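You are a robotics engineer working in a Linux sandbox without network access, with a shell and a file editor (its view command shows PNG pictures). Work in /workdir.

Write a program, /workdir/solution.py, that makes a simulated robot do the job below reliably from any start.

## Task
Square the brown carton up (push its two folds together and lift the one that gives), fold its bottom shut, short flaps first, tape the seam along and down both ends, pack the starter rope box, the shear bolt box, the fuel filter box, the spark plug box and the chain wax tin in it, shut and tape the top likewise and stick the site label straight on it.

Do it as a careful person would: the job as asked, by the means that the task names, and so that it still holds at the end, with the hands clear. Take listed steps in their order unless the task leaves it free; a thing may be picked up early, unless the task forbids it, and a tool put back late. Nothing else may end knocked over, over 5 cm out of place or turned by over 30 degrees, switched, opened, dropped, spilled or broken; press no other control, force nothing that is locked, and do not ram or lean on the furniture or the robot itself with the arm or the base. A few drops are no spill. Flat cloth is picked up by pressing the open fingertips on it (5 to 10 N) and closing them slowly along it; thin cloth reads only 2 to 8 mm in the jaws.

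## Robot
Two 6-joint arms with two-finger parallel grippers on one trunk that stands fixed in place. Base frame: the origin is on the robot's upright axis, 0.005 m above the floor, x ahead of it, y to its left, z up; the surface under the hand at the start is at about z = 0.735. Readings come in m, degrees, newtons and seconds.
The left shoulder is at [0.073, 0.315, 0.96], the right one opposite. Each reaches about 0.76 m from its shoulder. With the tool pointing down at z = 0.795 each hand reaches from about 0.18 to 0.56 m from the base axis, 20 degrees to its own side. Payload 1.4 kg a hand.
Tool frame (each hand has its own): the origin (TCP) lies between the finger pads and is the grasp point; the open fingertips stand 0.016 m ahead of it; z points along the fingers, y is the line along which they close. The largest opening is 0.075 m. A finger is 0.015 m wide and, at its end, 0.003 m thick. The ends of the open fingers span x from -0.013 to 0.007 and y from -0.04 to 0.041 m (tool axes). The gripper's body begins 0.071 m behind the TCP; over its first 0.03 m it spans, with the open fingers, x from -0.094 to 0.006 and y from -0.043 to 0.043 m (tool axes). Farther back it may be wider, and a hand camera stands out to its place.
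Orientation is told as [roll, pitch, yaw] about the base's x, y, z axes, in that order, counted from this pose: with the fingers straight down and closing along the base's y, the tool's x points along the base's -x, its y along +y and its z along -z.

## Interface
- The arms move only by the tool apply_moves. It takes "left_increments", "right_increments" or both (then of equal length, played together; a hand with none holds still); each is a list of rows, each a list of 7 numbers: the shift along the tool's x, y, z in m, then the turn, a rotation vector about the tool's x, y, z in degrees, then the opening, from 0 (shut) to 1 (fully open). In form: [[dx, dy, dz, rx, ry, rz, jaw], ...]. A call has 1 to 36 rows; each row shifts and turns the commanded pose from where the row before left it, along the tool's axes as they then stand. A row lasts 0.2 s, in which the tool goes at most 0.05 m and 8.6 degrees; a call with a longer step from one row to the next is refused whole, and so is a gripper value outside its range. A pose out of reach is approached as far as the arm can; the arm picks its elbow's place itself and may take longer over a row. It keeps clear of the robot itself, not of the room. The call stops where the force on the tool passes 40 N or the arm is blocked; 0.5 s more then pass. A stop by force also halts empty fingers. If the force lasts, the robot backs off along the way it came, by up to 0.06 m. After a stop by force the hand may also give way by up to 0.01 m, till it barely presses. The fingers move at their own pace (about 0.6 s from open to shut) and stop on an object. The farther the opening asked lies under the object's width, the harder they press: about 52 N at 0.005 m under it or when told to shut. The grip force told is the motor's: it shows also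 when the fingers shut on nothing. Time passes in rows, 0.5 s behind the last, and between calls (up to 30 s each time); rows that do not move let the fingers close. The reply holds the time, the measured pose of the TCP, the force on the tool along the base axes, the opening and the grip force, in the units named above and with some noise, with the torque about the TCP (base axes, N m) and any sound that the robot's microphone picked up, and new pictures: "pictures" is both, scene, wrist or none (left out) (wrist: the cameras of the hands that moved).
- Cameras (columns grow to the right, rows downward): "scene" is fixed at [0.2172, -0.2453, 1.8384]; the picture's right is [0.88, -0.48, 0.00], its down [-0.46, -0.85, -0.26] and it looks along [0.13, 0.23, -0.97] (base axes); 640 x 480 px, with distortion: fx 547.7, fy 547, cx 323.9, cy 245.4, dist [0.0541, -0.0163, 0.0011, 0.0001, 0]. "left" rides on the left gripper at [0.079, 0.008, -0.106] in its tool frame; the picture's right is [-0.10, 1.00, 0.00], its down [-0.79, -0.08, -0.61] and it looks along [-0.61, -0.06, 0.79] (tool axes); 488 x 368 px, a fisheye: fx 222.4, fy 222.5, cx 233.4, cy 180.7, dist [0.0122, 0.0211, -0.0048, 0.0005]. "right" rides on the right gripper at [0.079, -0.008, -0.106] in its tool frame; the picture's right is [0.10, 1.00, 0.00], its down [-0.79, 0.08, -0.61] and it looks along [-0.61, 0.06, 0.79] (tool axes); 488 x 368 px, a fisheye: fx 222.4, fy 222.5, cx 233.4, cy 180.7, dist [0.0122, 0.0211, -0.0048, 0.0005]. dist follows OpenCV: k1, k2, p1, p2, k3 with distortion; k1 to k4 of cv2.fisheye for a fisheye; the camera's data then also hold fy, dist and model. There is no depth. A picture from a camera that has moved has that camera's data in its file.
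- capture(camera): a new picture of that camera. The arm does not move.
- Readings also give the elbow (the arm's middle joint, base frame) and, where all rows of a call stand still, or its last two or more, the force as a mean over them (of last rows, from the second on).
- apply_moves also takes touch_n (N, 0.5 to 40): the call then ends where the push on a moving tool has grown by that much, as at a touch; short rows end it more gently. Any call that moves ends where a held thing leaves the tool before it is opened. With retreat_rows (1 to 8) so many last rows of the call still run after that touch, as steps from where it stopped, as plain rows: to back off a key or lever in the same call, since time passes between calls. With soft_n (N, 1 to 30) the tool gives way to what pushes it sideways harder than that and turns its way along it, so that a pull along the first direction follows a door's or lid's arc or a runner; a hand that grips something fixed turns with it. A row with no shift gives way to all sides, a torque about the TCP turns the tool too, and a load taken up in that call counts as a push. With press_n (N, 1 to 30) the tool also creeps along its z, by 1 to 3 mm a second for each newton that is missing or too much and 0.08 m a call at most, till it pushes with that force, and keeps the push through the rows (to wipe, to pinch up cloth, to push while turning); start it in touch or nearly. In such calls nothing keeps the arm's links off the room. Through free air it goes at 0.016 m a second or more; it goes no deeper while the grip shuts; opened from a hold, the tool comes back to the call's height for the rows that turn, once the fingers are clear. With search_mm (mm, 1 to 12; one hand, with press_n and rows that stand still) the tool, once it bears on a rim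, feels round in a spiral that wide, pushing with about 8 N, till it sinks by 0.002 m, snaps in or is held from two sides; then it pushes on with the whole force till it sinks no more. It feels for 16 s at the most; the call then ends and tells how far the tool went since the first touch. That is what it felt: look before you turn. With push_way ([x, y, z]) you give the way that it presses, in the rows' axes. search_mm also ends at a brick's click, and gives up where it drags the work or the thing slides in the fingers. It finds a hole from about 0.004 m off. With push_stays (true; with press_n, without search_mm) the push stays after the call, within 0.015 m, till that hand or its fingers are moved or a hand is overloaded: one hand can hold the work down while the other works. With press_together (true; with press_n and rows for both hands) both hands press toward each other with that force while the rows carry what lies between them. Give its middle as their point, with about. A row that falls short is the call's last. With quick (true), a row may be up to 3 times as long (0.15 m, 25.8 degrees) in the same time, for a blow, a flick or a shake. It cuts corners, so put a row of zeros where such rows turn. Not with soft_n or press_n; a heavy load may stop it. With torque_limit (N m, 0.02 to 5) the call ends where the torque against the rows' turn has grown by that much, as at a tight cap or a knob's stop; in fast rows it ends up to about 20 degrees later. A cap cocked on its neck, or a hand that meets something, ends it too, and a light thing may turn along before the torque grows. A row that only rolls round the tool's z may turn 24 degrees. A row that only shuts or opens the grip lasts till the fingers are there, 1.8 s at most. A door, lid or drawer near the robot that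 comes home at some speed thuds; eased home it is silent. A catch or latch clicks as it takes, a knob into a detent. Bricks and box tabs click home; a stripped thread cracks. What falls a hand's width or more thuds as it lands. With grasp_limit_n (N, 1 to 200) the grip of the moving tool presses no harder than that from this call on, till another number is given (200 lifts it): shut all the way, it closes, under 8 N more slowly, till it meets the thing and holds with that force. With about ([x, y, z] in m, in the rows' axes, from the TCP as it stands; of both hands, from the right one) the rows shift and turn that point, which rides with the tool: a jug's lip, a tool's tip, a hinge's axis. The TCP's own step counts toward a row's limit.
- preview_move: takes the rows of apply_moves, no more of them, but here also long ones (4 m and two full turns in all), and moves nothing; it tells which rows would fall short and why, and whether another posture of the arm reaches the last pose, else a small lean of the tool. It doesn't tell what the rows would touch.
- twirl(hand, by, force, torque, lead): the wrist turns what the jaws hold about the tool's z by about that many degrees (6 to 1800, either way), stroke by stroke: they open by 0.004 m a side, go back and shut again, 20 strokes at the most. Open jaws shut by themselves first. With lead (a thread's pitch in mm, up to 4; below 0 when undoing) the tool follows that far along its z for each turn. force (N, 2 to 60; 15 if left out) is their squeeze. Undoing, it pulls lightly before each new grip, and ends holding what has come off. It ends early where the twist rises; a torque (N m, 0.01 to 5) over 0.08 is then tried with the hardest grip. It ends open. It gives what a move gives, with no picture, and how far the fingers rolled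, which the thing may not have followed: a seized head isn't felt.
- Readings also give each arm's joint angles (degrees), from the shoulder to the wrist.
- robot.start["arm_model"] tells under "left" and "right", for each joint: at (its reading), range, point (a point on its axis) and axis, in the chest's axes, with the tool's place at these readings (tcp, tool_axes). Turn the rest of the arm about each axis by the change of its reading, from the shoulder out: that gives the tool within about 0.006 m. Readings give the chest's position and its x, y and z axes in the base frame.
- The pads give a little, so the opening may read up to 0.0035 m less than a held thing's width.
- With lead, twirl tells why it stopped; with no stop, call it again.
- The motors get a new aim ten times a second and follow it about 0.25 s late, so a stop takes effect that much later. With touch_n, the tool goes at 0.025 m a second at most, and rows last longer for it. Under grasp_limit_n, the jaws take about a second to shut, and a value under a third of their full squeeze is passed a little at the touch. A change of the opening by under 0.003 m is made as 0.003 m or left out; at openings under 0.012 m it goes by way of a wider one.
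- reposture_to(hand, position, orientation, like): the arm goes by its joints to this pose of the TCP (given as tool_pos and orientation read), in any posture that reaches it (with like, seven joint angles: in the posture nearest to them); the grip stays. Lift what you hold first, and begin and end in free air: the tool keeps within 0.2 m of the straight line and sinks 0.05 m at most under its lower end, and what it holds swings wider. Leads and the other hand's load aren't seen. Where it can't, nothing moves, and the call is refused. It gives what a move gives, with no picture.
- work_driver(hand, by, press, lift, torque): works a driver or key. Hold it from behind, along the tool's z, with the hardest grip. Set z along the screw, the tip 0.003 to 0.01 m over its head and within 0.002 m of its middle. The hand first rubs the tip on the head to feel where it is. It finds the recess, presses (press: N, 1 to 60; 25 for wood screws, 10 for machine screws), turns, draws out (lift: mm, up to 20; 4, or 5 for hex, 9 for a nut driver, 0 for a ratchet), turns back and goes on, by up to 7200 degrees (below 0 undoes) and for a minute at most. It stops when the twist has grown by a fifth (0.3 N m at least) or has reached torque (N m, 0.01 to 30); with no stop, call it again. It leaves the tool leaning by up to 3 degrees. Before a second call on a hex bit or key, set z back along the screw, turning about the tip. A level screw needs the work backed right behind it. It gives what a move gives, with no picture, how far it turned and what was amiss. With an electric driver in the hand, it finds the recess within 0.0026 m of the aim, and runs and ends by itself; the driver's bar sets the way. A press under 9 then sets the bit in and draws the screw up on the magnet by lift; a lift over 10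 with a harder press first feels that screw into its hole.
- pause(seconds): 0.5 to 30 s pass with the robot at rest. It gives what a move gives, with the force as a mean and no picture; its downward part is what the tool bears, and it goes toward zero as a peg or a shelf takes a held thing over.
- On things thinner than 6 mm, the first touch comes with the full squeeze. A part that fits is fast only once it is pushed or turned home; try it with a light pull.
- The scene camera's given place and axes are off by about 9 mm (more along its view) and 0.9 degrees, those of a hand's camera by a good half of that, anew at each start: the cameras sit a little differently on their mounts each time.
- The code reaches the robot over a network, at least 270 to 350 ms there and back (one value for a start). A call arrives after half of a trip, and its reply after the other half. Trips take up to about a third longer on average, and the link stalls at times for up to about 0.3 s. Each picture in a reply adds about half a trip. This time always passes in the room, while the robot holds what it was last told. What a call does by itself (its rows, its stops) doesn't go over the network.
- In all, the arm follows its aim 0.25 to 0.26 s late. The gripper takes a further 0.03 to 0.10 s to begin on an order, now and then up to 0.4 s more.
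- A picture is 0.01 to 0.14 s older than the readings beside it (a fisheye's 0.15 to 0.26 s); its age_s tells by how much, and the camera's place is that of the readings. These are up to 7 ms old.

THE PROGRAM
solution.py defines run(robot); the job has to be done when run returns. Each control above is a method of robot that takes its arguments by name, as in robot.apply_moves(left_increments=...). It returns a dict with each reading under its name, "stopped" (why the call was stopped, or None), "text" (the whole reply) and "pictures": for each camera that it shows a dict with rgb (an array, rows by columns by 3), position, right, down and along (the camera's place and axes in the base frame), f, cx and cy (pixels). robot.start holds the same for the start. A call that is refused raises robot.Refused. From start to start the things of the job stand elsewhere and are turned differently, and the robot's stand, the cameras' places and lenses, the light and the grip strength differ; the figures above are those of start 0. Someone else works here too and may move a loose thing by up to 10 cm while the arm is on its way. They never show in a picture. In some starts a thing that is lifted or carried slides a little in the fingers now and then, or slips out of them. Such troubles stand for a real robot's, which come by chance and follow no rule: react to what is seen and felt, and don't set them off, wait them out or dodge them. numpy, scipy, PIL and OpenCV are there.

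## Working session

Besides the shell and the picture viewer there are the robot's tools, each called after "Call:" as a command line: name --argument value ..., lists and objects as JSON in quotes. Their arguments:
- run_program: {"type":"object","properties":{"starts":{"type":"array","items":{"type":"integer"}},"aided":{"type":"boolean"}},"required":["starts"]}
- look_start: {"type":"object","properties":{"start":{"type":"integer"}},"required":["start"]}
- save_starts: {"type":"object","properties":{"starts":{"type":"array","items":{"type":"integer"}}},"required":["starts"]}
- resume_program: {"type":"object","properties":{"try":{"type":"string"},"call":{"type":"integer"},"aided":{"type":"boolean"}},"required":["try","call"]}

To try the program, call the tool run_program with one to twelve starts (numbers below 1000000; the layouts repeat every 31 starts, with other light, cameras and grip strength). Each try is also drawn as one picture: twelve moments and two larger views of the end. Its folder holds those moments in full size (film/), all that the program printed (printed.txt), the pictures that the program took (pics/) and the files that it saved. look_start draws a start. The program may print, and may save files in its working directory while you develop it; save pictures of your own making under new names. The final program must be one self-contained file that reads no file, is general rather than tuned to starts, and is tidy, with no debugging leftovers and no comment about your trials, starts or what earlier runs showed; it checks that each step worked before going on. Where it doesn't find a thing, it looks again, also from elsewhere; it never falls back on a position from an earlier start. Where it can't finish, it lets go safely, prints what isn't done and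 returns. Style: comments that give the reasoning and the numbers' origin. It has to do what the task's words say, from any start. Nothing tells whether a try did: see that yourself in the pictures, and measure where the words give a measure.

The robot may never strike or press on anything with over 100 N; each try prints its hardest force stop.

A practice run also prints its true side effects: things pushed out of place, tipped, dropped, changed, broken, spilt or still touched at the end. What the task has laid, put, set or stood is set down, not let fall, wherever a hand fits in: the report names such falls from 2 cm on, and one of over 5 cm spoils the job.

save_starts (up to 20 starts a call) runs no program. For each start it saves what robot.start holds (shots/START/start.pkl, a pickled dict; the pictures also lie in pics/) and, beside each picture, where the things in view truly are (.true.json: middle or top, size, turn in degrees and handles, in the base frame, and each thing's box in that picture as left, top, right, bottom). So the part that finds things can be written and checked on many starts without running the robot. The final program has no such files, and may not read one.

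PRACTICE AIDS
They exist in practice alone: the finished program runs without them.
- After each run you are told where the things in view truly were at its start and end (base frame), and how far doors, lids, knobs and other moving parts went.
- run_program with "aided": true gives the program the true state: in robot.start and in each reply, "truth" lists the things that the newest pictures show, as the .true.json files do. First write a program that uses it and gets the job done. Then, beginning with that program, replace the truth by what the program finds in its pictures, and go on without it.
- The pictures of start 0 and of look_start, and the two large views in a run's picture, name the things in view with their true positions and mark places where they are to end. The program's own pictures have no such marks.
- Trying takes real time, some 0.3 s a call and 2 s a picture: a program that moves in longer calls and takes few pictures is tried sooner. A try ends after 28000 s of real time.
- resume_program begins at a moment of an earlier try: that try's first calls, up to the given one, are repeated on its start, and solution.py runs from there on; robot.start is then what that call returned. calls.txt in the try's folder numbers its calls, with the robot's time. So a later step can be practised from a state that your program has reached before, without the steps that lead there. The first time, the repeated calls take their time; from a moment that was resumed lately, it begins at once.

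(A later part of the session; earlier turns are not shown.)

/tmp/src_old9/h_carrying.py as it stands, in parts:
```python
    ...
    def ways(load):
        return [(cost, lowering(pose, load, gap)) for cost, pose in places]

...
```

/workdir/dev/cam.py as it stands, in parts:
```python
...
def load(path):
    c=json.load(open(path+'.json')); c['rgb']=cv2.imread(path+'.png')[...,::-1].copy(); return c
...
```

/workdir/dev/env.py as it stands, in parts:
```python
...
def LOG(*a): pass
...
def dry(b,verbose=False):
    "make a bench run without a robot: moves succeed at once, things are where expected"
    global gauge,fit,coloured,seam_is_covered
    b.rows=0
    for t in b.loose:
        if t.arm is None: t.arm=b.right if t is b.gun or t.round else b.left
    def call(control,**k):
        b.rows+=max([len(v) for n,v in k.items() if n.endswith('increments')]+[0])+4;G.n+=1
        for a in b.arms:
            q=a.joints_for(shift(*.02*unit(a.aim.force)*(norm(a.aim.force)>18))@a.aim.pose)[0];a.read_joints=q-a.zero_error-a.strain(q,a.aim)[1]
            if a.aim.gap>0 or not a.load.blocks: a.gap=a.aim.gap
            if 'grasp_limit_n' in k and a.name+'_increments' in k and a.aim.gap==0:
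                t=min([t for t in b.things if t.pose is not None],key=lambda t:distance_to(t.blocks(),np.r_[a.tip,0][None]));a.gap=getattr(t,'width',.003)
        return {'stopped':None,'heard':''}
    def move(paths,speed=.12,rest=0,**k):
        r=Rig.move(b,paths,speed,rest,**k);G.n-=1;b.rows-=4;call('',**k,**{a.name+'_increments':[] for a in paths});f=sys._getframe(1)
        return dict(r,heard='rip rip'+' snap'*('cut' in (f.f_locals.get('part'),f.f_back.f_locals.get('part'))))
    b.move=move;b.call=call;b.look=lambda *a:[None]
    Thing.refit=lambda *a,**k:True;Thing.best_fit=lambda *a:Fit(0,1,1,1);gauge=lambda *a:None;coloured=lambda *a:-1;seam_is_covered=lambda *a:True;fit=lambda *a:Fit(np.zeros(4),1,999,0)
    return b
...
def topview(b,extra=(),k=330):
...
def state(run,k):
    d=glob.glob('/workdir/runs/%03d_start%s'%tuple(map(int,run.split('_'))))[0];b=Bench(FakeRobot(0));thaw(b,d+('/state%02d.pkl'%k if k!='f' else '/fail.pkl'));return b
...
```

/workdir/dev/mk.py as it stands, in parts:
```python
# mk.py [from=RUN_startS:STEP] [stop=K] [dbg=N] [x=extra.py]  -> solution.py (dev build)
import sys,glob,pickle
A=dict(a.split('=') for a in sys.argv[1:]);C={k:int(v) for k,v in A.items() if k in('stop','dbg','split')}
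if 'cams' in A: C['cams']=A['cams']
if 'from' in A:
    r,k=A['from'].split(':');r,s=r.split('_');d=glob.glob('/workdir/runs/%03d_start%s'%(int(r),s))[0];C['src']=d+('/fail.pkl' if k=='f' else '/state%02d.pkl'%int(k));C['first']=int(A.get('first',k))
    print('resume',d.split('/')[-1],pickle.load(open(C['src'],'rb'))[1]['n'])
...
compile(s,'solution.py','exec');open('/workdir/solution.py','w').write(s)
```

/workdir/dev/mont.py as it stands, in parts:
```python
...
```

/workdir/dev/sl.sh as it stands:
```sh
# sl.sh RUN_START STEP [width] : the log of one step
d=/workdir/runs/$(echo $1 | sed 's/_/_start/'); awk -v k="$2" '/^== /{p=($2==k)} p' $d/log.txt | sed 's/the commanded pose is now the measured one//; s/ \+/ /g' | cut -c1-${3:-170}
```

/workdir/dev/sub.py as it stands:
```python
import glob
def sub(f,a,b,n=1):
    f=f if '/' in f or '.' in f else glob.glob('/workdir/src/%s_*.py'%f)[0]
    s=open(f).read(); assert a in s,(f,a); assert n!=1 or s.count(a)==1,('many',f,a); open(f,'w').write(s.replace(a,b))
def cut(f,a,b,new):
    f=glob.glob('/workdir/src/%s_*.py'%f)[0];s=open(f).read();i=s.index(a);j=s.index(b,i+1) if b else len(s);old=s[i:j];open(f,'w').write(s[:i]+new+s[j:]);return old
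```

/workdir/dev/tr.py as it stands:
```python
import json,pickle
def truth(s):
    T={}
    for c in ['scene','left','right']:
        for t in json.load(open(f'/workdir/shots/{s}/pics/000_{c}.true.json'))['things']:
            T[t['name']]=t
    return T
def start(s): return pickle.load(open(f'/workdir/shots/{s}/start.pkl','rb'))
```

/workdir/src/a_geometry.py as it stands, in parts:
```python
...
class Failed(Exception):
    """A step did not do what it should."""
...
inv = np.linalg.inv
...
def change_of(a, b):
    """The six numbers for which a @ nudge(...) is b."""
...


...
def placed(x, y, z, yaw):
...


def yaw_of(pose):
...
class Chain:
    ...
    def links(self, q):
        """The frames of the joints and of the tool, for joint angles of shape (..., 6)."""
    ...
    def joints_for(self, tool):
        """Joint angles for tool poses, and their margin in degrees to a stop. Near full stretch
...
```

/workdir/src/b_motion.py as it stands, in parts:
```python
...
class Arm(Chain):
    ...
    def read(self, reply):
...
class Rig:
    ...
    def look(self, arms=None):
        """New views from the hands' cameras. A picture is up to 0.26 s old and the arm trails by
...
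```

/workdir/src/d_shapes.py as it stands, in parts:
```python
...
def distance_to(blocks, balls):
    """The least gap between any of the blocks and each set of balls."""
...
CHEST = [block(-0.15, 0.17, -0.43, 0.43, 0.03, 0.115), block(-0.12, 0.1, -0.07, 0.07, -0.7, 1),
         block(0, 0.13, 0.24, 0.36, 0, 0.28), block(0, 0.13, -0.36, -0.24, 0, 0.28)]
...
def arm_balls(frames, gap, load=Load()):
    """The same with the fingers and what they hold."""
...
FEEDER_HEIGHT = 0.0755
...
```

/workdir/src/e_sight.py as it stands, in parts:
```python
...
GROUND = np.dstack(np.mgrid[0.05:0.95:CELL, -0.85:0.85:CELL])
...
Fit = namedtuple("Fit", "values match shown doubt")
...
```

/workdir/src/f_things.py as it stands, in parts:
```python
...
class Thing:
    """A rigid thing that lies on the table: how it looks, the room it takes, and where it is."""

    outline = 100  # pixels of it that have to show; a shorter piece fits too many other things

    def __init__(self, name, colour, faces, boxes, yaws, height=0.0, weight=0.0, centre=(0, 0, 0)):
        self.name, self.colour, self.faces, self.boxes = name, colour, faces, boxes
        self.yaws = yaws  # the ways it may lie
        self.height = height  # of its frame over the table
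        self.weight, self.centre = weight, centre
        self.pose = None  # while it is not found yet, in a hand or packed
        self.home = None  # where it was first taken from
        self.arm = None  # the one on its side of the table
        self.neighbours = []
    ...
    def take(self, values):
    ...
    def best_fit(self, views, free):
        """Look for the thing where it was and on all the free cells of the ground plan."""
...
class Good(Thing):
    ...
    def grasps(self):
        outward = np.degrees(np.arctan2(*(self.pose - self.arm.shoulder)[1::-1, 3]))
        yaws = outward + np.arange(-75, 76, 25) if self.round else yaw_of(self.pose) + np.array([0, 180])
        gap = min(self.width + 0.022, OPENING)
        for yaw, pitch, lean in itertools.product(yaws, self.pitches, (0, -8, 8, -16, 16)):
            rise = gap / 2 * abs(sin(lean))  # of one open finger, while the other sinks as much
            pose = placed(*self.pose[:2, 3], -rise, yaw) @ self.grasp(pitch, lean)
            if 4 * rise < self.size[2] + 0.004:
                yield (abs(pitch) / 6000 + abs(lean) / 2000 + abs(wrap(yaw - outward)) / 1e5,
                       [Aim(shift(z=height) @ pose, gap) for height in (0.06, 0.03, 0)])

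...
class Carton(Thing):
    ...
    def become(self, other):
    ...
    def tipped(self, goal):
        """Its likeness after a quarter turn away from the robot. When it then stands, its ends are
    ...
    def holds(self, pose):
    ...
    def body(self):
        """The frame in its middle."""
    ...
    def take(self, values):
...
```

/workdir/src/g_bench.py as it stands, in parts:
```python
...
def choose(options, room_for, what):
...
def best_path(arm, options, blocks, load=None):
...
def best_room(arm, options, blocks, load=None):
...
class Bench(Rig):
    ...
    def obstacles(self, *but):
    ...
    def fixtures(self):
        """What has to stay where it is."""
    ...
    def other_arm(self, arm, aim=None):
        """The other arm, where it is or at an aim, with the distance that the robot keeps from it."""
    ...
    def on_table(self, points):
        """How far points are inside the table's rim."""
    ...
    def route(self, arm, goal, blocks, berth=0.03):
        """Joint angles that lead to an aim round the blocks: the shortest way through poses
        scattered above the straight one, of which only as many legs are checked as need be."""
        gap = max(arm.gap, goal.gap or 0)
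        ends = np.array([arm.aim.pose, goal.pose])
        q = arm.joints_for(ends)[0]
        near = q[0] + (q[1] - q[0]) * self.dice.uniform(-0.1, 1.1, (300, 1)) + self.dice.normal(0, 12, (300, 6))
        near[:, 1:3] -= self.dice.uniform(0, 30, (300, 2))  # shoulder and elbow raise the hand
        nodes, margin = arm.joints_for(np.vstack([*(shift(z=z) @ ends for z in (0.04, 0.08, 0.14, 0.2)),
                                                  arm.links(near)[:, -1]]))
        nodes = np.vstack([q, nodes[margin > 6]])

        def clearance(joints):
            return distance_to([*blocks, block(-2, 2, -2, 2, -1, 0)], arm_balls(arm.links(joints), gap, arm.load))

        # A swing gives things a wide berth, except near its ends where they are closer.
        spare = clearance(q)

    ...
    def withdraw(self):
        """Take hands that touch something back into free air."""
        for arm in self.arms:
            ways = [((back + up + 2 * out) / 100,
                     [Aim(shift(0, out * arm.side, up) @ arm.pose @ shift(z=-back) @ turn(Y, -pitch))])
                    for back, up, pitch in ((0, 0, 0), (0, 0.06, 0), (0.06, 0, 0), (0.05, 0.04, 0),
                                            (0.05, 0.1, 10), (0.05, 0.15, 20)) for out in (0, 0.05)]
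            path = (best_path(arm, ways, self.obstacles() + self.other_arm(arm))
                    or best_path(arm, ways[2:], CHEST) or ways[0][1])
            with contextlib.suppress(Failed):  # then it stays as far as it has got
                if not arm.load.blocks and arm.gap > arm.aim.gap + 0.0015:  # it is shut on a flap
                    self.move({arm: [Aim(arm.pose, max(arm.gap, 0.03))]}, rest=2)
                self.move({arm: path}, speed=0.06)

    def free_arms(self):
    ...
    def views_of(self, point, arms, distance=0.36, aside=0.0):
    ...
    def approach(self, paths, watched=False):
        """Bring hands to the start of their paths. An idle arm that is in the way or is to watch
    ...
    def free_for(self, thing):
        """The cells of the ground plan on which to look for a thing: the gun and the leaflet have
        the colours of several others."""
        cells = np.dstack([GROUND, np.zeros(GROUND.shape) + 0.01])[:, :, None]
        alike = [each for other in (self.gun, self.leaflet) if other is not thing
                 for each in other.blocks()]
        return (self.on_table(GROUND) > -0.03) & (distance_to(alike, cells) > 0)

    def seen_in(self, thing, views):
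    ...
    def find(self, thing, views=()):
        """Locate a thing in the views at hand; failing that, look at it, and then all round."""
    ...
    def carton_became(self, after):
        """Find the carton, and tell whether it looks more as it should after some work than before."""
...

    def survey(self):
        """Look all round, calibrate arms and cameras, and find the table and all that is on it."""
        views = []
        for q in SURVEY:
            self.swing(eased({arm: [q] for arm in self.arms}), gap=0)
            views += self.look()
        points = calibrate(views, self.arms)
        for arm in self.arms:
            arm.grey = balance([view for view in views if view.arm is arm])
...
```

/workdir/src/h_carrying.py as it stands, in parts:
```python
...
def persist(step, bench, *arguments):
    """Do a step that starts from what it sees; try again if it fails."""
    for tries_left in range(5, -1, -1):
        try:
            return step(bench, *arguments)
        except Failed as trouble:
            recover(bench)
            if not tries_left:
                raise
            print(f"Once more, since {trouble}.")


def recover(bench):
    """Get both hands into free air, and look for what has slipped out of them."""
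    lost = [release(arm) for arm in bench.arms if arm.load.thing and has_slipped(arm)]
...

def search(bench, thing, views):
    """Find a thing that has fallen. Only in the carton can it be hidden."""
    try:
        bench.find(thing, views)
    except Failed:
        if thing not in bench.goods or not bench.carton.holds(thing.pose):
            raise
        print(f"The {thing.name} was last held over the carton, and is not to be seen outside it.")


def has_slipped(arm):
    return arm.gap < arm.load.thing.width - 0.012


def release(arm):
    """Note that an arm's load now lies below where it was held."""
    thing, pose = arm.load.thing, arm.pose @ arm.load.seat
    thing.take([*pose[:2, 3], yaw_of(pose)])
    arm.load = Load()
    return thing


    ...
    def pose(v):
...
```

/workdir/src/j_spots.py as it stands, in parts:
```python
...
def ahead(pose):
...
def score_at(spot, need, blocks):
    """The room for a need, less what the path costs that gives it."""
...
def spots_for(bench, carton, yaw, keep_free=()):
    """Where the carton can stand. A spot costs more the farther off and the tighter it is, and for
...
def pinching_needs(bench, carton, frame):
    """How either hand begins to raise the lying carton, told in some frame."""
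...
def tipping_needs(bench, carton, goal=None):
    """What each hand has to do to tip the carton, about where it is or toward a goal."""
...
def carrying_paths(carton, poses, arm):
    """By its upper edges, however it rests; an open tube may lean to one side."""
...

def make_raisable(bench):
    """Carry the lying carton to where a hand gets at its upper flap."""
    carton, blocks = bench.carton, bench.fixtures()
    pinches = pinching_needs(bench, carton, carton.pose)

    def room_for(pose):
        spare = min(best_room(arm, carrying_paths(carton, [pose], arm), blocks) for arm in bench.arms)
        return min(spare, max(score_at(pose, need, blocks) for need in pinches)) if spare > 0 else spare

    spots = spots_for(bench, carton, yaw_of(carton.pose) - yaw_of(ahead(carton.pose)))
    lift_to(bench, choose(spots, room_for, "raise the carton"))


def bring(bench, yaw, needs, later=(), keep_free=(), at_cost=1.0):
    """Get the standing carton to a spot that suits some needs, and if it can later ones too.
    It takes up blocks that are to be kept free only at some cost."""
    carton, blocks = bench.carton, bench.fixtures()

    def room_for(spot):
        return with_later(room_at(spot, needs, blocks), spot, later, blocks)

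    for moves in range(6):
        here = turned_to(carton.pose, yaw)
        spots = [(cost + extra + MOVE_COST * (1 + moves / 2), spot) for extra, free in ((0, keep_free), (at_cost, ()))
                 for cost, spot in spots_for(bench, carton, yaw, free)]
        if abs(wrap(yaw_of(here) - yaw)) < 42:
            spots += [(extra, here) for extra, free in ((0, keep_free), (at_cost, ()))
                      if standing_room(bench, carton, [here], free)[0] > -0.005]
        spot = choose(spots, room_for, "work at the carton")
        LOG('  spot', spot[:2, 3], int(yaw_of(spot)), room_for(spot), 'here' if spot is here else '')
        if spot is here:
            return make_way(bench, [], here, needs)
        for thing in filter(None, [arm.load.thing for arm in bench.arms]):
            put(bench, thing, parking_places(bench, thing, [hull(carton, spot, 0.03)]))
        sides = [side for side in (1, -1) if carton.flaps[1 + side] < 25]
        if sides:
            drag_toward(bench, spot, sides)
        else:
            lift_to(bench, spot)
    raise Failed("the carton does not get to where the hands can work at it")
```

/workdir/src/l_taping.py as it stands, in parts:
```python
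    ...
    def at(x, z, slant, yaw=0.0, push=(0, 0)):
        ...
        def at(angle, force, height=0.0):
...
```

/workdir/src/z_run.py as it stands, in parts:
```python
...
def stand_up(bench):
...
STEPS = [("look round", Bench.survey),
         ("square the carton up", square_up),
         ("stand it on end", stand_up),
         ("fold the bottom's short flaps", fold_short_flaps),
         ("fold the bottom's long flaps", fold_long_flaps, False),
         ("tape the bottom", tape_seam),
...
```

View /workdir/v/a.png

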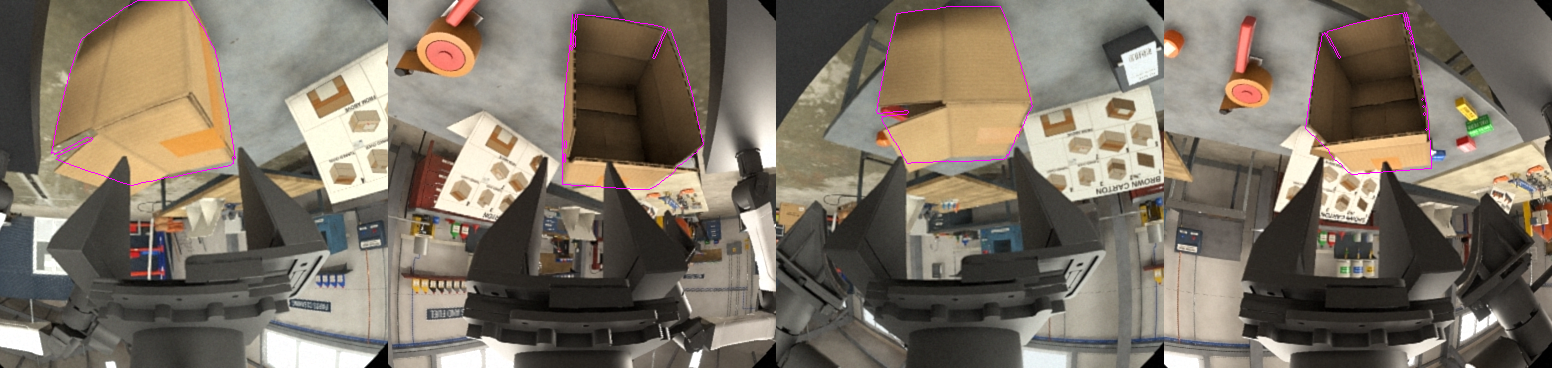

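```bash
cd /workdir && sed -n '/^class Rig/,$p' src/b_motion.py; grep -ah "left the tool" runs/1[34]*_start*/log.txt | grep -a '!!' | sed 's/the commanded pose is now the measured one//; s/ \+/ /g' | cut -c1-150 | sed "s/{'stopped': 'stopped in//; s/the held thing left the tool; '}//" | awk '{print}' | tail -40
```

```text
class Rig:
    """The robot with both its arms."""

    def __init__(self, robot):
        self.robot = robot
        self.left, self.right = self.arms = [Arm(name, robot.start) for name in SIDES]

    def call(self, control, **arguments):
        try:
            reply = getattr(self.robot, control)(**arguments)
        except self.robot.Refused as refusal:
            raise Failed(f"{control} was refused: {refusal}") from refusal
        for arm in self.arms:
            arm.read(reply)
        return reply

    def move(self, paths, speed=0.12, rest=0, **options):
        """Take arms through their lists of aims, in step with each other, and then stand still
        for some rows. Returns the last reply, with all that was heard on the way."""
        ways, heard = in_step(paths, speed, rest), ""
        rows = within_limits([{arm: (arm.command_for(aim), aim.gap) for arm, aim in zip(ways, aims)}
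                              for aims in zip(*ways.values())])
        for first in range(0, len(rows), 36):
            part = {arm.name + "_increments": [arm.increment(*row[arm]) for row in rows[first:first + 36]]
                    for arm in paths}
            reply = self.call("apply_moves", **part, **options)
            heard += str(reply.get("heard") or "")
            if reply["stopped"] or any("out of reach" in key for key in reply):
                self.lose_track(self.arms)
                raise Failed(f"a move ended early ({reply['stopped'] or 'out of reach'})")
        for arm, way in ways.items():
            arm.aim = way[-1]
        return dict(reply, heard=heard)

    def lose_track(self, arms):
        """After a broken-off call both hands' commands are unknown; going to the pose as read sets
        one. Near the other arm the robot may refuse that."""
        for arm in arms:
            arm.command, arm.astray = arm.read_pose, True
            angles = Rotation.from_matrix(arm.command[:3, :3] * [-1, 1, -1]).as_euler("xyz", degrees=True)
            with contextlib.suppress(Failed):
                self.call("reposture_to", hand=arm.name, position=arm.command[:3, 3].tolist(),
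                          orientation=angles.tolist())
                arm.astray = False
            arm.aim = Aim(arm.pose, arm.aim.gap)

    def shut(self, arm, grip):
        """Shut the jaws with some force; the reply may come while they still creep."""
        for _ in range(5):
            before = arm.gap
            self.move({arm: [arm.aim._replace(gap=0)]}, grasp_limit_n=grip)
            if before - arm.gap < 0.001:
                return

    def swing(self, ways, gap=None):
        """Take arms through joint angles, one set of them a row."""
        paths = {arm: [Aim(pose, gap) for pose in arm.links(way)[:, -1]] for arm, way in ways.items()}
        self.lose_track([arm for arm in ways if arm.astray])
        self.move(paths, speed=0.5)
        if astray := [arm for arm in ways if arm.astray]:
            self.lose_track(astray)
            self.move({arm: paths[arm][-1:] for arm in astray})

    def look(self, arms=None):
        """New views from the hands' cameras. A picture is up to 0.26 s old and the arm trails by
        as much again, so the arms first stand still."""
        arms = arms or self.arms
        reply = self.move({arm: [arm.aim] for arm in arms}, pictures="wrist")
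        return [View(reply["pictures"][arm.name], arm, self.arms) for arm in arms]
 !! #293  row 6 (right hand):  |l e[-2 -2 -2] 0d F[0 0 0] g74 |r e[22 -3 71] 6d F[0 1 0] g0
 !! #156  row 5 (left hand):  |l e[-1 -1 52] 0d F[-3 1 0] g32 |r e[-3 2 -2] 0d F[ 0 0 -1] g39
 !! #193  row 5 (left hand):  |l e[ 1 -1 52] 0d F[-1 0 0] g37 |r e[-4 1 -2] 1d F[ 0 -1 2] g39
 !! #47  row 4 (right hand):  |l e[-2 0 -1] 0d F[ 0 0 -1] g46 |r e[ 50 -32 30] 6d F[-2 -1 0] g0
 !! #174  row 13 (left hand): the held thing left the tool; ', 'heard': 'thud'} |l e[87 34 55] 2d F[-2 2 -1] g0 |r e[-1 0 -4] 1
 !! #194  row 1 (left hand):  |l e[3 0 3] 1d F[-2 -2 -1] g25 |r e[ 4 -3 -5] 1d F[0 0 0] g39
 !! #50  row 12 (right hand):  |l e[-1 -1 0] 0d F[-1 0 -2] g0 |r e[40 5 96] 1d F[ 0 -1 0] g7
 !! #322  row 6 (right hand):  |l e[-1 0 -4] 1d F[2 0 1] g75 |r e[110 28 153] 30d F[ 0 0 -2] g0
 !! #143  row 12 (left hand):  |l e[88 27 49] 2d F[1 0 2] g3 |r e[-1 0 2] 0d F[0 0 0] g74
 !! #164  row 6 (left hand):  |l e[ 92 -106 70] 24d F[-6 -3 -2] g22 |r e[ 1 -1 8] 1d F[0 0 0] g
 !! #176  row 8 (left hand):  |l e[ 95 -166 131] 43d F[2 0 1] g24 |r e[ 0 -1 6] 1d F[-1 0 0] g3
 !! #24  row 3 (left hand):  |l e[ 0 0 27] 0d F[0 0 0] g42 |r e[0 0 0] 0d F[ 0 0 -1] g0
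 !! #162  row 13 (left hand):  |l e[111 26 48] 2d F[-1 0 -1] g3 |r e[-1 3 -4] 1d F[-1 1 1] g74
 !! #142  row 14 (left hand):  |l e[104 37 54] 1d F[-1 0 -1] g0 |r e[-1 1 -1] 0d F[2 0 0] g74
 !! #152  row 12 (left hand): the held thing left the tool; ', 'heard': 'thud'} |l e[94 31 56] 0d F[-1 0 0] g0 |r e[-1 1 -1] 1d
 !! #164  row 9 (left hand):  |l e[ 2 -60 58] 41d F[0 1 0] g27 |r e[ 0 0 -1] 0d F[1 0 0] g40
 !! #156  row 14 (left hand):  |l e[104 33 54] 2d F[0 0 0] g0 |r e[-1 1 -1] 1d F[0 0 0] g74
 !! #161  row 5 (left hand):  |l e[-5 -1 42] 1d F[-3 -2 -1] g36 |r e[-3 0 -7] 0d F[ 0 -1 0] g39
 !! #157  row 5 (left hand):  |l e[-2 -2 48] 0d F[3 1 0] g33 |r e[-1 0 -2] 0d F[0 0 0] g39
 !! #253  row 5 (right hand):  |l e[0 1 2] 0d F[ 0 -1 1] g39 |r e[ 0 -1 52] 0d F[-2 1 -1] g23
 !! #42  row 9 (right hand):  |l e[-1 3 0] 1d F[-1 1 0] g0 |r e[-28 85 44] 4d F[1 0 1] g70
 !! #240  row 7 (right hand):  |l e[ 2 -2 0] 1d F[0 0 0] g33 |r e[ 36 164 106] 41d F[-2 0 -1] g
 !! #34  row 5 (left hand):  |l e[ 1 -2 53] 0d F[-1 0 0] g0 |r e[0 0 0] 0d F[ 0 0 -1] g0
 !! #220  row 5 (left hand):  |l e[ 1 -1 51] 0d F[ 1 1 -1] g14 |r e[ 1 -1 -1] 1d F[-1 1 -1] g39
 !! #286  row 6 (right hand):  |l e[ 3 1 -3] 0d F[0 0 0] g75 |r e[23 -6 67] 5d F[ 0 1 -1] g0
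 !! #169  row 21 (left hand): the held thing left the tool; ', 'heard': 'thud'} |l e[ 22 -215 160] 115d F[ 1 -1 0] g40 |r e[-3 
 !! #125  row 4 (right hand):  |l e[-4 0 1] 1d F[0 0 0] g75 |r e[ 6 -1 16] 2d F[-2 0 2] g7
 !! #116  row 19 (right hand): the held thing left the tool; ', 'heard': 'thud'} |l e[ 6 -10 16] 4d F[ 2 -1 6] g34 |r e[ 32 95 
 !! #244  row 19 (left hand): the held thing left the tool; ', 'heard': 'thud'} |l e[-150 -393 156] 21d F[-1 1 1] g0 |r e[ 1 -1
 !! #195  row 5 (left hand):  |l e[-2 -3 49] 1d F[ 2 0 -1] g10 |r e[-1 3 -1] 0d F[0 1 0] g40
 !! #258  row 1 (right hand):  |l e[-2 -2 -6] 0d F[0 0 0] g39 |r e[1 1 1] 0d F[-2 0 0] g27
 !! #161  row 6 (right hand):  |l e[-4 -2 -2] 0d F[0 0 1] g75 |r e[40 15 43] 10d F[1 0 0] g3
 !! #169  row 5 (right hand):  |l e[0 1 0] 0d F[ 2 -1 1] g75 |r e[11 0 50] 3d F[-1 1 -2] g36
 !! #48  row 1 (right hand):  |l e[1 0 2] 1d F[ 0 0 -1] g0 |r e[6 6 7] 2d F[-2 -1 0] g24
 !! #247  row 10 (left hand):  |l e[ -7 -199 159] 64d F[-1 1 -1] g0 |r e[-5 2 -1] 0d F[1 1 0] g
```

```bash
cd /workdir && cat src/k_flaps.py
```

```text
# ---------------------------------------------------------------- folding the flaps

WAY_BACK = 6  # so many of a path's last aims let the flap rise again
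HALF_FOLDED = 48  # where a flap comes to rest that has been pushed level


def hinge_of(top, flap, arm):
    """The frame in the hinge of a flap that is on an arm's side; odd ones are short."""
    return top @ (shift(0, arm.side * LONG / 2, -CARD) if flap % 2 else shift(y=arm.side * SHORT / 2))


def fold_stages(flap):
    """The flap's angle, the push (a crease takes about 1.8 N m a metre), and how far the fingertip
    is out and up from where it pushes."""
    push = 4.5 if flap % 2 else 7
    return [(0, 0, 0.012, 0.06), (0, 0, 0.012, 0), (0, 0, 0, 0), (4, push / 2, 0, 0),
            *((angle, push, 0, 0) for angle in range(15, 91, 15)), (91, 1.3 * push, 0, 0),
            (75, push / 3, 0, 0), (60, 0, 0, 0), (45, 0, 0, 0), (35, 0, 0.004, 0), (25, 0, 0.012, 0),
            (15, 0, 0.012, 0.06)]


def folding_paths(top, flap, arm):
    for pitch, lean in itertools.product((15, 28, 3), (30, 40)):
        yield abs(pitch - 15) / 1e4 + (lean - 30) / 3000, [
            astride(hinge_of(top, flap, arm), arm, apply(turn(X, angle), [0, CARD + out, 0.056]) + up * Z,
                    (push * cos(angle), push * sin(max(angle, 20))), pitch, lean, 0.036)
            for angle, push, out, up in fold_stages(flap)]


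def backing_paths(top, flap, arm, folded):
    """The other hand takes the push: low on its own flap, or on the wall once that flap is folded."""
    height, rise, gap, leans = (-0.014, 1, OPENING, (48, 57)) if folded else (0.02, 1.5, 0.05, (20, 28))
    for pitch, lean in itertools.product((15, 28, 3), leans):
        yield abs(pitch - 15) / 1e4 + (lean - leans[0]) / 3000, [
            astride(hinge_of(top, flap, arm), arm, np.array([0, CARD + out, height + rise * up]),
                    (push * cos(angle), 0), pitch, lean, gap) for angle, push, out, up in fold_stages(flap)]


def overfolding_paths(top, arm):
    """Bent right down into the carton, the short flaps spring back to level. The fingers are shut
    and have their straight side toward the hinge."""
    for yaw in (90, 82, 74):
        def at(angle, force, out=0.0):
            pitch = np.interp(angle, [61, 90, 140, 155], [46, 36, 23, 16])
            flap = hinge_of(top, 1, arm) @ turn(X, arm.side * angle)
            tip = apply(flap, [0, arm.side * (CARD + out + 0.0075 * abs(cos(pitch + angle))), 0.054])
            return Aim(hand(tip, yaw_of(top) - arm.side * yaw, pitch), 0, -arm.side * force * flap[:3, 1])
        yield (90 - yaw) / 3000, [
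            at(35, 0, 0.06), at(42, 0), at(55, 2), *(at(angle, 4.5) for angle in (70, 85, 100, 120, 140, 155)),
            at(140, 1), at(120, 0), at(100, 0), at(75, 0), at(50, 0, 0.03), at(35, 0, 0.06)]


def flap_needs(bench, height, short):
    """The left flap goes first."""
    top = placed(0, 0, height, 90 * short)
    return [Need(arm, list(paths)) for arm in bench.arms for paths in
            [folding_paths(top, short, arm), backing_paths(top, short, arm, arm is bench.left),
             overfolding_paths(top, arm)][:2 + short]]


def push_flaps(bench, paths_for, flaps, angle):
    """Follow paths after which some flaps should rest at an angle. Held down for some seconds, a
    crease springs back less. Returns views of the carton."""
    carton = bench.carton
    paths = bench.reach_for_carton(paths_for, "fold the flaps")
    bench.move({arm: path[:-WAY_BACK] for arm, path in paths.items()}, speed=0.055, rest=25)
    LOG('  folded', STATE(bench), TRUE())
    short_by = max(arm.miss[2] for arm in paths)
    bench.move({arm: path[-WAY_BACK:] for arm, path in paths.items()}, speed=0.06)
    if short_by > 0.025:
        raise Failed("a flap did not give")
    carton.flaps[flaps] = angle
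    views = bench.views_of(carton.body[:3, 3], bench.arms)
    bench.find(carton, views)
    return views


def fold_flaps(bench):
    """Push the flaps on both sides level, one after the other: pushed at once, only the weaker of
    them would give. Returns their numbers."""
    carton = bench.carton
    flaps = [(round(yaw_of(inv(carton.pose) @ ahead(carton.pose)) / 90) + 1 + arm.side) % 4 for arm in bench.arms]
    for worker, flap in zip(bench.arms, flaps):
        def paths_for(arm):
            top = ahead(carton.top)
            return (folding_paths(top, flap, arm) if arm is worker else
                    backing_paths(top, flap, arm, carton.flaps[flap ^ 2] > HALF_FOLDED / 2))
        if carton.flaps[flap] < HALF_FOLDED - 12:
            views = push_flaps(bench, paths_for, flap, HALF_FOLDED)
            unfolded = carton.at(carton.pose)
            unfolded.flaps[flap] = 0
            stands = coloured(views, "card", *(apply(carton.pose, each.faces) for each in (unfolded, carton)))
            LOG('  stands', stands)
            if stands > 0.3:
                carton.become(unfolded)
                raise Failed("a flap still stands")
    return flaps
```

```bash
cd /workdir && grep -n "carton_became" src/*.py && cat src/i_squaring.py | sed -n '/^def square_up/,$p'
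```

```text
src/g_bench.py:278:    def carton_became(self, after):
src/j_spots.py:206:    if not bench.carton_became(carton.tipped(ahead(spot))):
def square_up(bench):
    """Open the tube, and bend it so far past square that it springs back to square."""
    carton = bench.carton
    if carton.corner < NEARLY_FLAT:
        make_room(bench)
    goal = left_fold(carton.pose, carton.corner) @ shift(SLIDE * (carton.corner < 45))
    paths = bench.reach_for_carton(
        lambda arm: squaring_paths(left_fold(carton.pose, carton.corner), goal, carton.corner, arm),
        "square the carton up")
    bench.move({arm: path[:2] for arm, path in paths.items()}, speed=0.06, grasp_limit_n=200)
    flat = carton.corner < NEARLY_FLAT
    if not flat or break_open(bench, *(path[2] for path in paths.values())):
        bend_over(bench, {arm: path[2 + flat:] for arm, path in paths.items()})
        carton.corner, carton.pose = 85, goal @ shift(diagonal(85)[0] / 2)
    else:
        bench.move({arm: path[1::-1] for arm, path in paths.items()}, speed=0.06)
    bench.find(carton, bench.look())
    if carton.corner < SQUARE_ENOUGH:
        raise Failed("the carton does not stay square")
```

```bash
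cd /workdir && python3 - <<'EOF'
exec(open('/workdir/dev/sub.py').read())
cut('g','    def carton_became(self, after):','    def survey(self):','''    def recognise(self, *states):
        """Look at the carton afresh, and tell which of some likenesses it has: the first, if in doubt."""
        carton = self.carton
        carton.become(states[0])
        views = self.views_of(carton.body[:3, 3], self.free_arms())
        fits = [state.best_fit(views, self.free_for(carton)) for state in states]
        best = np.argmax([found.match - 0.02 * k for k, found in enumerate(fits)])
        LOG('  became', *[found.match for found in fits])
        carton.become(states[best])
        if fits[best].match > 0.45:
            carton.take(fits[best].values)
        self.find(carton, views)
        return best

''')
sub('j','''    if not bench.carton_became(carton.tipped(ahead(spot))):''','''    if bench.recognise(carton.tipped(ahead(spot)), carton.at(carton.pose)) > 0:''')
sub('h','''            print(f"Once more, since {trouble}.")
''','''            print(f"Once more, since {trouble}.")
        if tries_left == 3 and bench.carton.pose is not None:  # perhaps it is not where it is thought to be
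            with contextlib.suppress(Failed):
                bench.recognise(bench.carton)
''')
sub('g','''            path = (best_path(arm, ways, self.obstacles() + self.other_arm(arm))
                    or best_path(arm, ways[2:], CHEST) or ways[0][1])
            with contextlib.suppress(Failed):  # then it stays as far as it has got
                if not arm.load.blocks and arm.gap > arm.aim.gap + 0.0015:  # it is shut on a flap
''','''            on_flap = not arm.load.blocks and arm.gap > arm.aim.gap + 0.0015
            path = (best_path(arm, ways[4 * on_flap:], self.obstacles() + self.other_arm(arm))
                    or best_path(arm, ways[2 + 2 * on_flap:], CHEST) or ways[0][1])
            with contextlib.suppress(Failed):  # then it stays as far as it has got
                if on_flap:
''')
EOF
cat > /tmp/w/t.py <<'EOF'
exec(open('/workdir/dev/env.py').read())
b=state('145_133',2);ct=b.carton;ct.pose=placed(.447,-.157,0,-67);blocks=b.fixtures()
print([score_at(np.eye(4),n,blocks) for n in pinching_needs(b,ct,np.eye(4))])
print([score_at(np.eye(4),n,blocks) for n in tipping_needs(b,ct)])
cv2.imwrite('/workdir/v/a.png',topview(b))
EOF
python3 /tmp/w/t.py; grep -n "aim.gap\|arm.aim = " src/b_motion.py
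```

```text
[-1.0, 0.00575]
[-1.0, -1.0]
96:    return Aim(shift(*way) @ aim.pose, aim.gap, force, aim.at)
172:        rows = within_limits([{arm: (arm.command_for(aim), aim.gap) for arm, aim in zip(ways, aims)}
183:            arm.aim = way[-1]
196:            arm.aim = Aim(arm.pose, arm.aim.gap)
```

View /workdir/v/a.png

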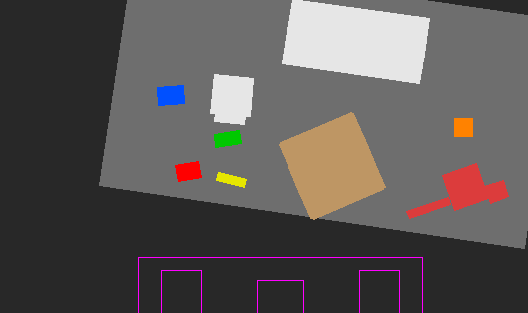

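```bash
cd /workdir && grep -n "pinching_needs" src/*.py; python3 - <<'EOF'
exec(open('/workdir/dev/sub.py').read())
cut('j','def make_raisable(bench):','def bring(','''def make_raisable(bench):
    """Carry the lying carton to where a hand can raise it. Turned far, it would slip from the pads."""
    carton, blocks = bench.carton, bench.fixtures()
    askew = inv(ahead(carton.pose)) @ carton.pose
    raising = tipping_needs(bench, carton.at(askew))

    def room_for(pose):
        spare = min(best_room(arm, carrying_paths(carton, [pose], arm), blocks) for arm in bench.arms)
        return min(spare, max(score_at(ahead(pose), need, blocks) for need in raising)) if spare > 0 else spare

    spots = [(cost + abs(change_of(carton.pose, spot)[5]) / 3000, spot)
             for cost, spot in spots_for(bench, carton, yaw_of(askew))]
    lift_to(bench, choose(spots, room_for, "raise the carton"))


''')
EOF
cat > /tmp/w/t.py <<'EOF'
exec(open('/workdir/dev/env.py').read())
def lift_to(b,g): print('  to',g[:2,3],yaw_of(g));b.carton.pose=g
def LOG(*a): print(*a)
for r in ('145_133','141_99','130_37'):
    b=dry(state(r,2));ct=b.carton;print(r,ct.pose[:2,3],yaw_of(ct.pose));t=time.time();make_raisable(b);print(time.time()-t)
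    try: stand_up(b)
    except Failed as e: print(e)
    print(time.time()-t)
EOF
python3 /tmp/w/t.py
```

```text
src/i_squaring.py:86:    pinches = pinching_needs(bench, tube, across)
src/j_spots.py:129:def pinching_needs(bench, carton, frame):
src/j_spots.py:187:        (AMPLE - score, [need.arm]) for need in pinching_needs(bench, carton, np.eye(4))
src/j_spots.py:278:    pinches = pinching_needs(bench, carton, carton.pose)
145_133 [ 0.451 -0.159] -67.01718940527596
  to [ 0.5  -0.05] -59.99999999999999
13.954209327697754
  tip [ 0.42  -0.075] -78 ['left'] 0.015
  park fuel filter box
  take fuel filter box 
  down 
  became 1 1Traceback (most recent call last):
  File "/tmp/w/t.py", line 6, in <module>
    try: stand_up(b)
         ~~~~~~~~^^^
  File "/workdir/src/z_run.py", line 9, in stand_up
    tip_over(bench, CROSSWISE, later=flap_needs(bench, FLAP + HEIGHT, True))
    ~~~~~~~~^^^^^^^^^^^^^^^^^^^^^^^^^^^^^^^^^^^^^^^^^^^^^^^^^^^^^^^^^^^^^^^^
  File "/workdir/src/j_spots.py", line 206, in tip_over
    if bench.recognise(carton.tipped(ahead(spot)), carton.at(carton.pose)) > 0:
       ~~~~~~~~~~~~~~~^^^^^^^^^^^^^^^^^^^^^^^^^^^^^^^^^^^^^^^^^^^^^^^^^^^^
  File "/workdir/src/g_bench.py", line 289, in recognise
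    carton.take(fits[best].values)
    ~~~~~~~~~~~^^^^^^^^^^^^^^^^^^^
  File "/workdir/src/f_things.py", line 238, in take
    super().take(values)
    ~~~~~~~~~~~~^^^^^^^^
  File "/workdir/src/f_things.py", line 47, in take
    self.pose = placed(*values[:2], self.height, values[2])
                        ~~~~~~^^^^
TypeError: 'int' object is not subscriptable
```

```bash
cd /workdir && python3 - <<'EOF'
s=open('/workdir/dev/env.py').read()
s=s.replace("Thing.best_fit=lambda *a:Fit(0,1,1,1)","Thing.best_fit=lambda t,*a:Fit(np.r_[t.pose[:2,3],yaw_of(t.pose),getattr(t,'corner',0),getattr(t,'flaps',np.zeros(8))[:4]],1,999,1)")
open('/workdir/dev/env.py','w').write(s)
EOF
python3 /tmp/w/t.py 2>&1 | grep -v "take\|down"; sh dev/sl.sh 145_121 2 140 | head -20; grep -a -B3 "no free way" runs/145_start126/log.txt | cut -c1-140; grep -ac "no free way" runs/1[34]*/log.txt | grep -v ":0"
```

```text
145_133 [ 0.451 -0.159] -67.01718940527596
  to [ 0.5  -0.05] -59.99999999999999
13.903825044631958
  tip [ 0.42  -0.075] -78 ['left'] 0.015
  park fuel filter box
  became 1 1
36.184000968933105
141_99 [ 0.345 -0.171] -83.989290051451
  to [ 0.44 -0.2 ] -119.99999999999999
14.806792259216309
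  tip [ 0.34 -0.15] -119 ['right'] 0.015
  became 1 1
27.586302042007446
130_37 [ 0.348 -0.181] -88.38339611600642
  to [ 0.44 -0.2 ] -119.99999999999999
13.894511938095093
  tip [ 0.34 -0.15] -119 ['right'] 0.015
  became 1 1
84.62456035614014
== 2 stand it on end #54 t=176 cpu=29
 tip [0.36 0. ] -78 ['right'] 0.015
 FAILED #55 the right arm finds no free way
 tip [0.36 0. ] -78 ['right'] 0.015
 FAILED #59 the right arm finds no free way
 tip [0.36 0. ] -78 ['right'] 0.015
 FAILED #63 the right arm finds no free way
 tip [0.36 0. ] -78 ['right'] 0.015
 fit #69 carton [0.451 0.069] [-59 89 2 0 1 1] m0.77 1132 d[-3 8 0] lw=87 brown=[0.458, 0.071] -59
 > astride #70 t=301 |l e[-2 -2 -2] 0d F[-3 0 -1] g0 |r e[2 0 0] 0d F[-1 -2 1] g46 lw=87 brown=[0.458, 0.071] -59
 > pinched #72 t=306 |l e[-2 -2 -2] 0d F[-3 -1 0] g0 |r e[5 3 7] 3d F[-1 -1 0] g7 bbf=-6 lw=87 brown=[0.461, 0.073] -59
 became 0.8992 0.522
 fit #76 carton [0.361 0.012] [-78 83 1 0 1 1] m0.90 1290 d[ 1 12 0] lw=81 brown=[0.29, 0.008] -78
  fit #43 carton  [0.478 0.109] [-81  84   0   1   2   2] m0.87 817 d[ -2 -10  -1] lw=87 brown=[0.484, 0.116] -81
== 2 stand it on end #43 t=136 cpu=23
  tip [0.4 0.1] -78 ['left'] 0.015
  FAILED #44 the left arm finds no free way
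runs/130_start33/log.txt:1
runs/137_start64/log.txt:1
runs/137_start67/log.txt:1
runs/145_start121/log.txt:3
runs/145_start126/log.txt:1
```

```bash
cd /workdir && cat > /tmp/w/t.py <<'EOF'
exec(open('/workdir/dev/env.py').read())
for r,spot,name in (('145_121',placed(.36,0,0,-78),'right'),('145_126',placed(.4,.1,0,-78),'left')):
    b=dry(state(r,2));ct=b.carton;arm=getattr(b,name)
    need=[n for n in tipping_needs(b,ct,spot) if n.arm is arm][0];path=best_path(arm,need.options,b.obstacles(ct))
    R=b.route;seen=[]
    def route(*a): 
        if len(a)==3: seen.append(a)
        return R(*a)
    b.route=route;aim0=arm.aim
    try: b.approach({arm:path},True)
    except Failed as e: print(e)
    a=seen[-1];arm.aim=aim0;ok=0;t=time.time()
    q=arm.joints_for(np.array([arm.aim.pose,a[1].pose]))[0];print(q,distance_to(a[2],arm_balls(arm.links(q),.05,arm.load)))
    for k in range(8):
        try: w=R(*a);ok+=1
        except Failed: pass
    print(r,ok,(time.time()-t)/8);print(w)
EOF
python3 /tmp/w/t.py
```

```text
the right arm finds no free way
[[ 20.568  38.61   64.712  51.687  61.231 -20.778]
 [ 28.836  20.45  159.539 -69.156  38.088 -90.019]] [0.046 0.014]
145_121 3 11.840369045734406
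[[ 27.479   2.686 159.239 -69.113  35.695 -86.09 ]
 [ 28.836  20.45  159.539 -69.156  38.088 -90.019]]
the left arm finds no free way
[[-15.51   23.798 128.333  -7.216  50.47    8.716]
 [ 57.89   12.494 162.923 -67.972 114.382 -69.013]] [0.032 0.017]
145_126 6 10.229478150606155
[[-10.774   7.976 118.659 -18.022  61.781 -15.089]
 [ 56.04    1.429 156.982 -60.242 101.339 -72.328]
 [ 57.89   12.494 162.923 -67.972 114.382 -69.013]]
```

```bash
cd /workdir && python3 - <<'EOF'
exec(open('/workdir/dev/sub.py').read())
sub('g','''        near[:, 1:3] -= self.dice.uniform(0, 30, (300, 2))  # shoulder and elbow raise the hand
''','''        near[:, 1:3] -= self.dice.uniform(0, 30, (300, 2))  # shoulder and elbow raise the hand
        near = np.vstack([near, *(q - lift * np.eye(6)[1] for lift in (10, 20, 30))])
''')
EOF
python3 /tmp/w/t.py
```

```text
[[ 20.568  38.61   64.712  51.687  61.231 -20.778]
 [ 28.836  20.45  159.539 -69.156  38.088 -90.019]] [0.046 0.014]
145_121 8 9.7883460521698
[[ 26.965   9.383 153.616 -61.445  25.018 -93.331]
 [ 28.836  20.45  159.539 -69.156  38.088 -90.019]]
the left arm finds no free way
[[-15.51   23.798 128.333  -7.216  50.47    8.716]
 [ 57.89   12.494 162.923 -67.972 114.382 -69.013]] [0.032 0.017]
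145_126 7 10.946210592985153
[[  7.121   6.288 131.295 -45.47   99.791 -47.607]
 [ 57.89    2.494 162.923 -67.972 114.382 -69.013]
 [ 57.89   12.494 162.923 -67.972 114.382 -69.013]]
```

```bash
cd /workdir && sh dev/sl.sh 145_132 11 170 | head -16; cat src/m_packing.py; tail -c 1500 runs/145_start132/calls.txt | head -5; grep -a -n -E "^ *24[4-8]" runs/145_start132/calls.txt | cut -c1-200
```

```text
== 11 pack the spark plug box #239 t=806 cpu=91
 spot [ 0.336 -0.04 ] -93 0.015 here
 fit #241 spark plug box [0.525 0.355] [42] m0.71 428 d[8 8 1] 
 take spark plug box |l e[-4 0 -3] 0d F[1 0 0] g25
 !! #247 {'stopped': 'stopped in row 10 (left hand): the held thing left the tool; '} |l e[ -7 -199 159] 64d F[-1 1 -1] g0 |r e[-5 2 -1] 0d F[1 1 0] g39
 FAILED #249 a move ended early (stopped in row 10 (left hand): the held thing left the tool; )
 fit #252 spark plug box NO [0.524 0.154] [-20] m0.00 356 d[0 0 0] 
 fit #252 spark plug box NO [0.574 0.238] [20] m0.86 46 d[50 84 40] 
 fit #256 spark plug box NO [0.524 0.154] [-20] m0.00 226 d[0 0 0] 
 fit #256 spark plug box NO [0.578 0.17 ] [116] m0.82 74 d[ 53 16 136] 
 fit #258 spark plug box NO [0.524 0.154] [-20] m0.00 213 d[0 0 0] 
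 fit #258 spark plug box NO [0.6 0.225] [30] m0.00 0 d[76 71 50] 
 fit #274 spark plug box NO [0.524 0.154] [-20] m0.00 1018 d[0 0 0] 
 fit #274 spark plug box NO [0.602 0.182] [59] m0.03 367 d[77 28 79] 
 FAILED #274 the spark plug box is nowhere to be seen
find:1440 <- search:1538 <- recover:1532 <- persist:1519 <- run:2805


# ---------------------------------------------------------------- packing

# The short flaps sweep both ends of the carton, so everything goes lengthwise into its middle: the
# bolts on the rope at the far wall, the filter at the near wall, the plug between, the tin on top.
# For each: its place across the carton, the height of its foot, and the lean that keeps the wedge of
# the fingers off what is beside them. A leaning box is set on one edge and settles as the jaws open.
SLOTS = {"starter rope box": (0.044, 0, 22), "shear bolt box": (0.049, 0.024, 21),
         "fuel filter box": (-0.051, 0, -22), "spark plug box": (-0.006, 0, 5),
         "chain wax tin": (-0.015, 0.038, -5)}
FLOOR = 1.5 * CARD  # one layer of flaps in the middle, two at the ends


def packing_paths(spot, load):
    """Down through the middle of the carton, and over to the thing's place only near the end.
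    High up, the wrist cannot point straight down; between the flaps it must, so a thing that was
    grasped aslant lands on one end and swivels level between the pads. A light push
    overcomes the rubbing of the flaps."""
    good = load.thing
    across, foot, most = SLOTS[good.name]
    deep = 0.005 * (foot == 0)  # down there, camera and palm then have equal room
    swivel = np.clip(np.degrees(np.arcsin(-load.seat[0, 2])) - 3, 0, 33)
    for half, along, away, lean in itertools.product((0, 180), (0, -0.003, 0.003, -0.006, 0.006), (0, 0.7),
                                                     {most, np.clip(most, -16, 16)}):
        low = foot + FLOOR + good.width / 2 * abs(sin(lean))
        yield abs(along) / 2 + abs(most - lean) / 5000, [
            Aim(spot @ shift(along, across * share, height) @ turn(X, lean * share + away * pitch)
                @ turn(Z, half) @ shift(deep) @ inv(load.seat) @ turn(Y, swivel - pitch),
                good.width + 0.007, -3 * Z * (height == low))
            for height, share, pitch in ((0.21, 0, 20), (0.11, 0, 7), (low + 0.045, 1, 0),
                                         (low + 0.008, 1, 0), (low, 1, 0))]


def packing_needs(goods):
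    loads = [good.as_load(good.grasp(), np.eye(4)) for good in goods]
    return [Need(load.thing.arm, [option for option in packing_paths(np.eye(4), load) if option[0] < 0.0015], load)
            for load in loads]


def pack(bench, good):
    arm, carton = good.arm, bench.carton

    def best_for(load, brush=0.02):
        """The upright flaps give way, most of all at their rims, so the hand may brush them."""
        pliant = carton.at(shift(z=-0.014) @ carton.pose)
        pliant.flaps[:4] = np.minimum(pliant.flaps[:4], 2)
        blocks, walls = bench.fixtures(), pliant.blocks()
        return rate(packing_paths(turned_to(carton.pose, CROSSWISE), load), lambda path: min(
            room(arm, path, blocks, load), (room(arm, path, walls, load) + brush) / 2))

    if good.pose is None or not carton.holds(good.pose):
        if not arm.load.thing:
            later = packing_needs(bench.goods[bench.goods.index(good) + 1:]) + flap_needs(bench, carton.top[2, 3], True)
            hemmed_in = not access_to(good, bench.obstacles(*bench.loose))
            bring(bench, CROSSWISE, packing_needs([good]), later, access_to(good, bench.fixtures()) * hemmed_in)
        # A grasp may brush them 5 mm more than a straight one does. Leaning jaws would tilt the box.
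        brush = 0.025 - min(2 * best_for(good.as_load(good.grasp(0), np.eye(4))).room, 0.02)
        take_for(bench, good, lambda load: best_for(load, brush).room if abs(load.seat[1, 1]) > 0.999 else -1)
        bench.reach_for(carton, lambda: {arm: held(needed(best_for(arm.load).option, f"pack the {good.name}"))})
        gauge(bench, arm)
        path, seat = needed(best_for(arm.load).option, f"pack the {good.name}"), arm.load.seat
        set_down(bench, arm, path)
        views = bench.look([arm])
        LOG(INSIDE(bench), coloured(views, good.colour, apply(path[-1].pose @ seat, good.faces)))
        if coloured(views, good.colour, apply(path[-1].pose @ seat, good.faces)) < -0.3:
            bench.seen_in(good, views)  # hidden by the others, unless it is seen elsewhere
        if not carton.holds(good.pose):
            raise Failed(f"the {good.name} is not in the carton")
    good.pose = None
ply_moves
214 738.8 s apply_moves
215 739.9 s apply_moves
216 742.4 s apply_moves
217 745.1 s apply_moves
244:244 821.2 s apply_moves
245:245 823.1 s apply_moves
246:246 825.0 s apply_moves
247:247 828.9 s apply_moves
248:248 829.9 s reposture_to
```

```bash
cd /workdir && grep -n "\.height" src/*.py; grep -n "FEEDER" src/d_shapes.py
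```

```text
src/f_things.py:13:        self.height = height  # of its frame over the table
src/f_things.py:42:            return {self.colour: apply(placed(v[0], v[1], self.height, v[2]), self.faces)}
src/f_things.py:47:        self.pose = placed(*values[:2], self.height, values[2])
src/f_things.py:62:        level = self.height + self.faces[..., 2].mean()
src/h_carrying.py:137:    places = np.array([placed(*arm.shoulder[:2, 3], thing.height, way * arm.side) @ placed(far, 0, 0, yaw)
170:FEEDER_HEIGHT = 0.0755
171:FEEDER_BOXES = [(-0.033, 0.085, -0.06, 0.06, -FEEDER_HEIGHT, 0), (-0.057, 0, -0.045, 0.045, -0.015, 0)]
```

```bash
cd /workdir && python3 - <<'EOF'
exec(open('/workdir/dev/sub.py').read())
sub('f','''    outline = 100  # pixels of it that have to show; a shorter piece fits too many other things
''','''    outline = 100  # pixels of it that have to show; a shorter piece fits too many other things
    floor = 0.0  # the height of what it lies on
''')
sub('f','self.height = height  # of its frame over the table','self.height = height  # of its frame over that')
sub('f','placed(v[0], v[1], self.height, v[2]), self.faces)}','placed(v[0], v[1], self.floor + self.height, v[2]), self.faces)}')
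sub('f','placed(*values[:2], self.height, values[2])','placed(*values[:2], self.floor + self.height, values[2])')
sub('f','level = self.height + self.faces','level = self.floor + self.height + self.faces')
sub('f','placed(*self.pose[:2, 3], -rise, yaw)','placed(*self.pose[:2, 3], self.floor - rise, yaw)')
cut('h','def search(bench, thing, views):','def has_slipped','''def search(bench, thing, views):
    """Find a thing that has fallen on the table or on the feeder. Only in the carton can it be hidden."""
    for thing.floor in (0.0, FEEDER_HEIGHT):
        with contextlib.suppress(Failed):
            return bench.find(thing, views)
        if thing in bench.goods and bench.carton.holds(thing.pose):
            return print(f"The {thing.name} was last held over the carton, and is not to be seen outside it.")
    raise Failed(f"the {thing.name} has fallen out of sight")


''')
sub('h','''    thing.take([*pose[:2, 3], yaw_of(pose)])
''','''    thing.floor = 0.0
    thing.take([*pose[:2, 3], yaw_of(pose)])
''')
sub('g','''        return (self.on_table(GROUND) > -0.03) & (distance_to(alike, cells) > 0)
''','''        borne = distance_to(self.label.blocks(), cells) < 0.02 if thing.floor else self.on_table(GROUND) > -0.03
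        return borne & (distance_to(alike, cells) > 0)
''')
EOF
python3 dev/mk.py from=145_132:f first=11 stop=13 dbg=0
```

```text
resume 145_start132 274
```

```bash
cd /workdir && cat > /tmp/w/x.py <<'EOF'
_p=STEPS[11][1];_once=[]
def _s(bench,k):
    if not _once: _once.append(1);search(bench,bench.goods[k],bench.look())
    return _p(bench,k)
STEPS[11]=(STEPS[11][0],_s,STEPS[11][2])
EOF
python3 dev/mk.py from=145_132:f first=11 stop=12 dbg=0 x=/tmp/w/x.py
```

```text
resume 145_start132 274
```

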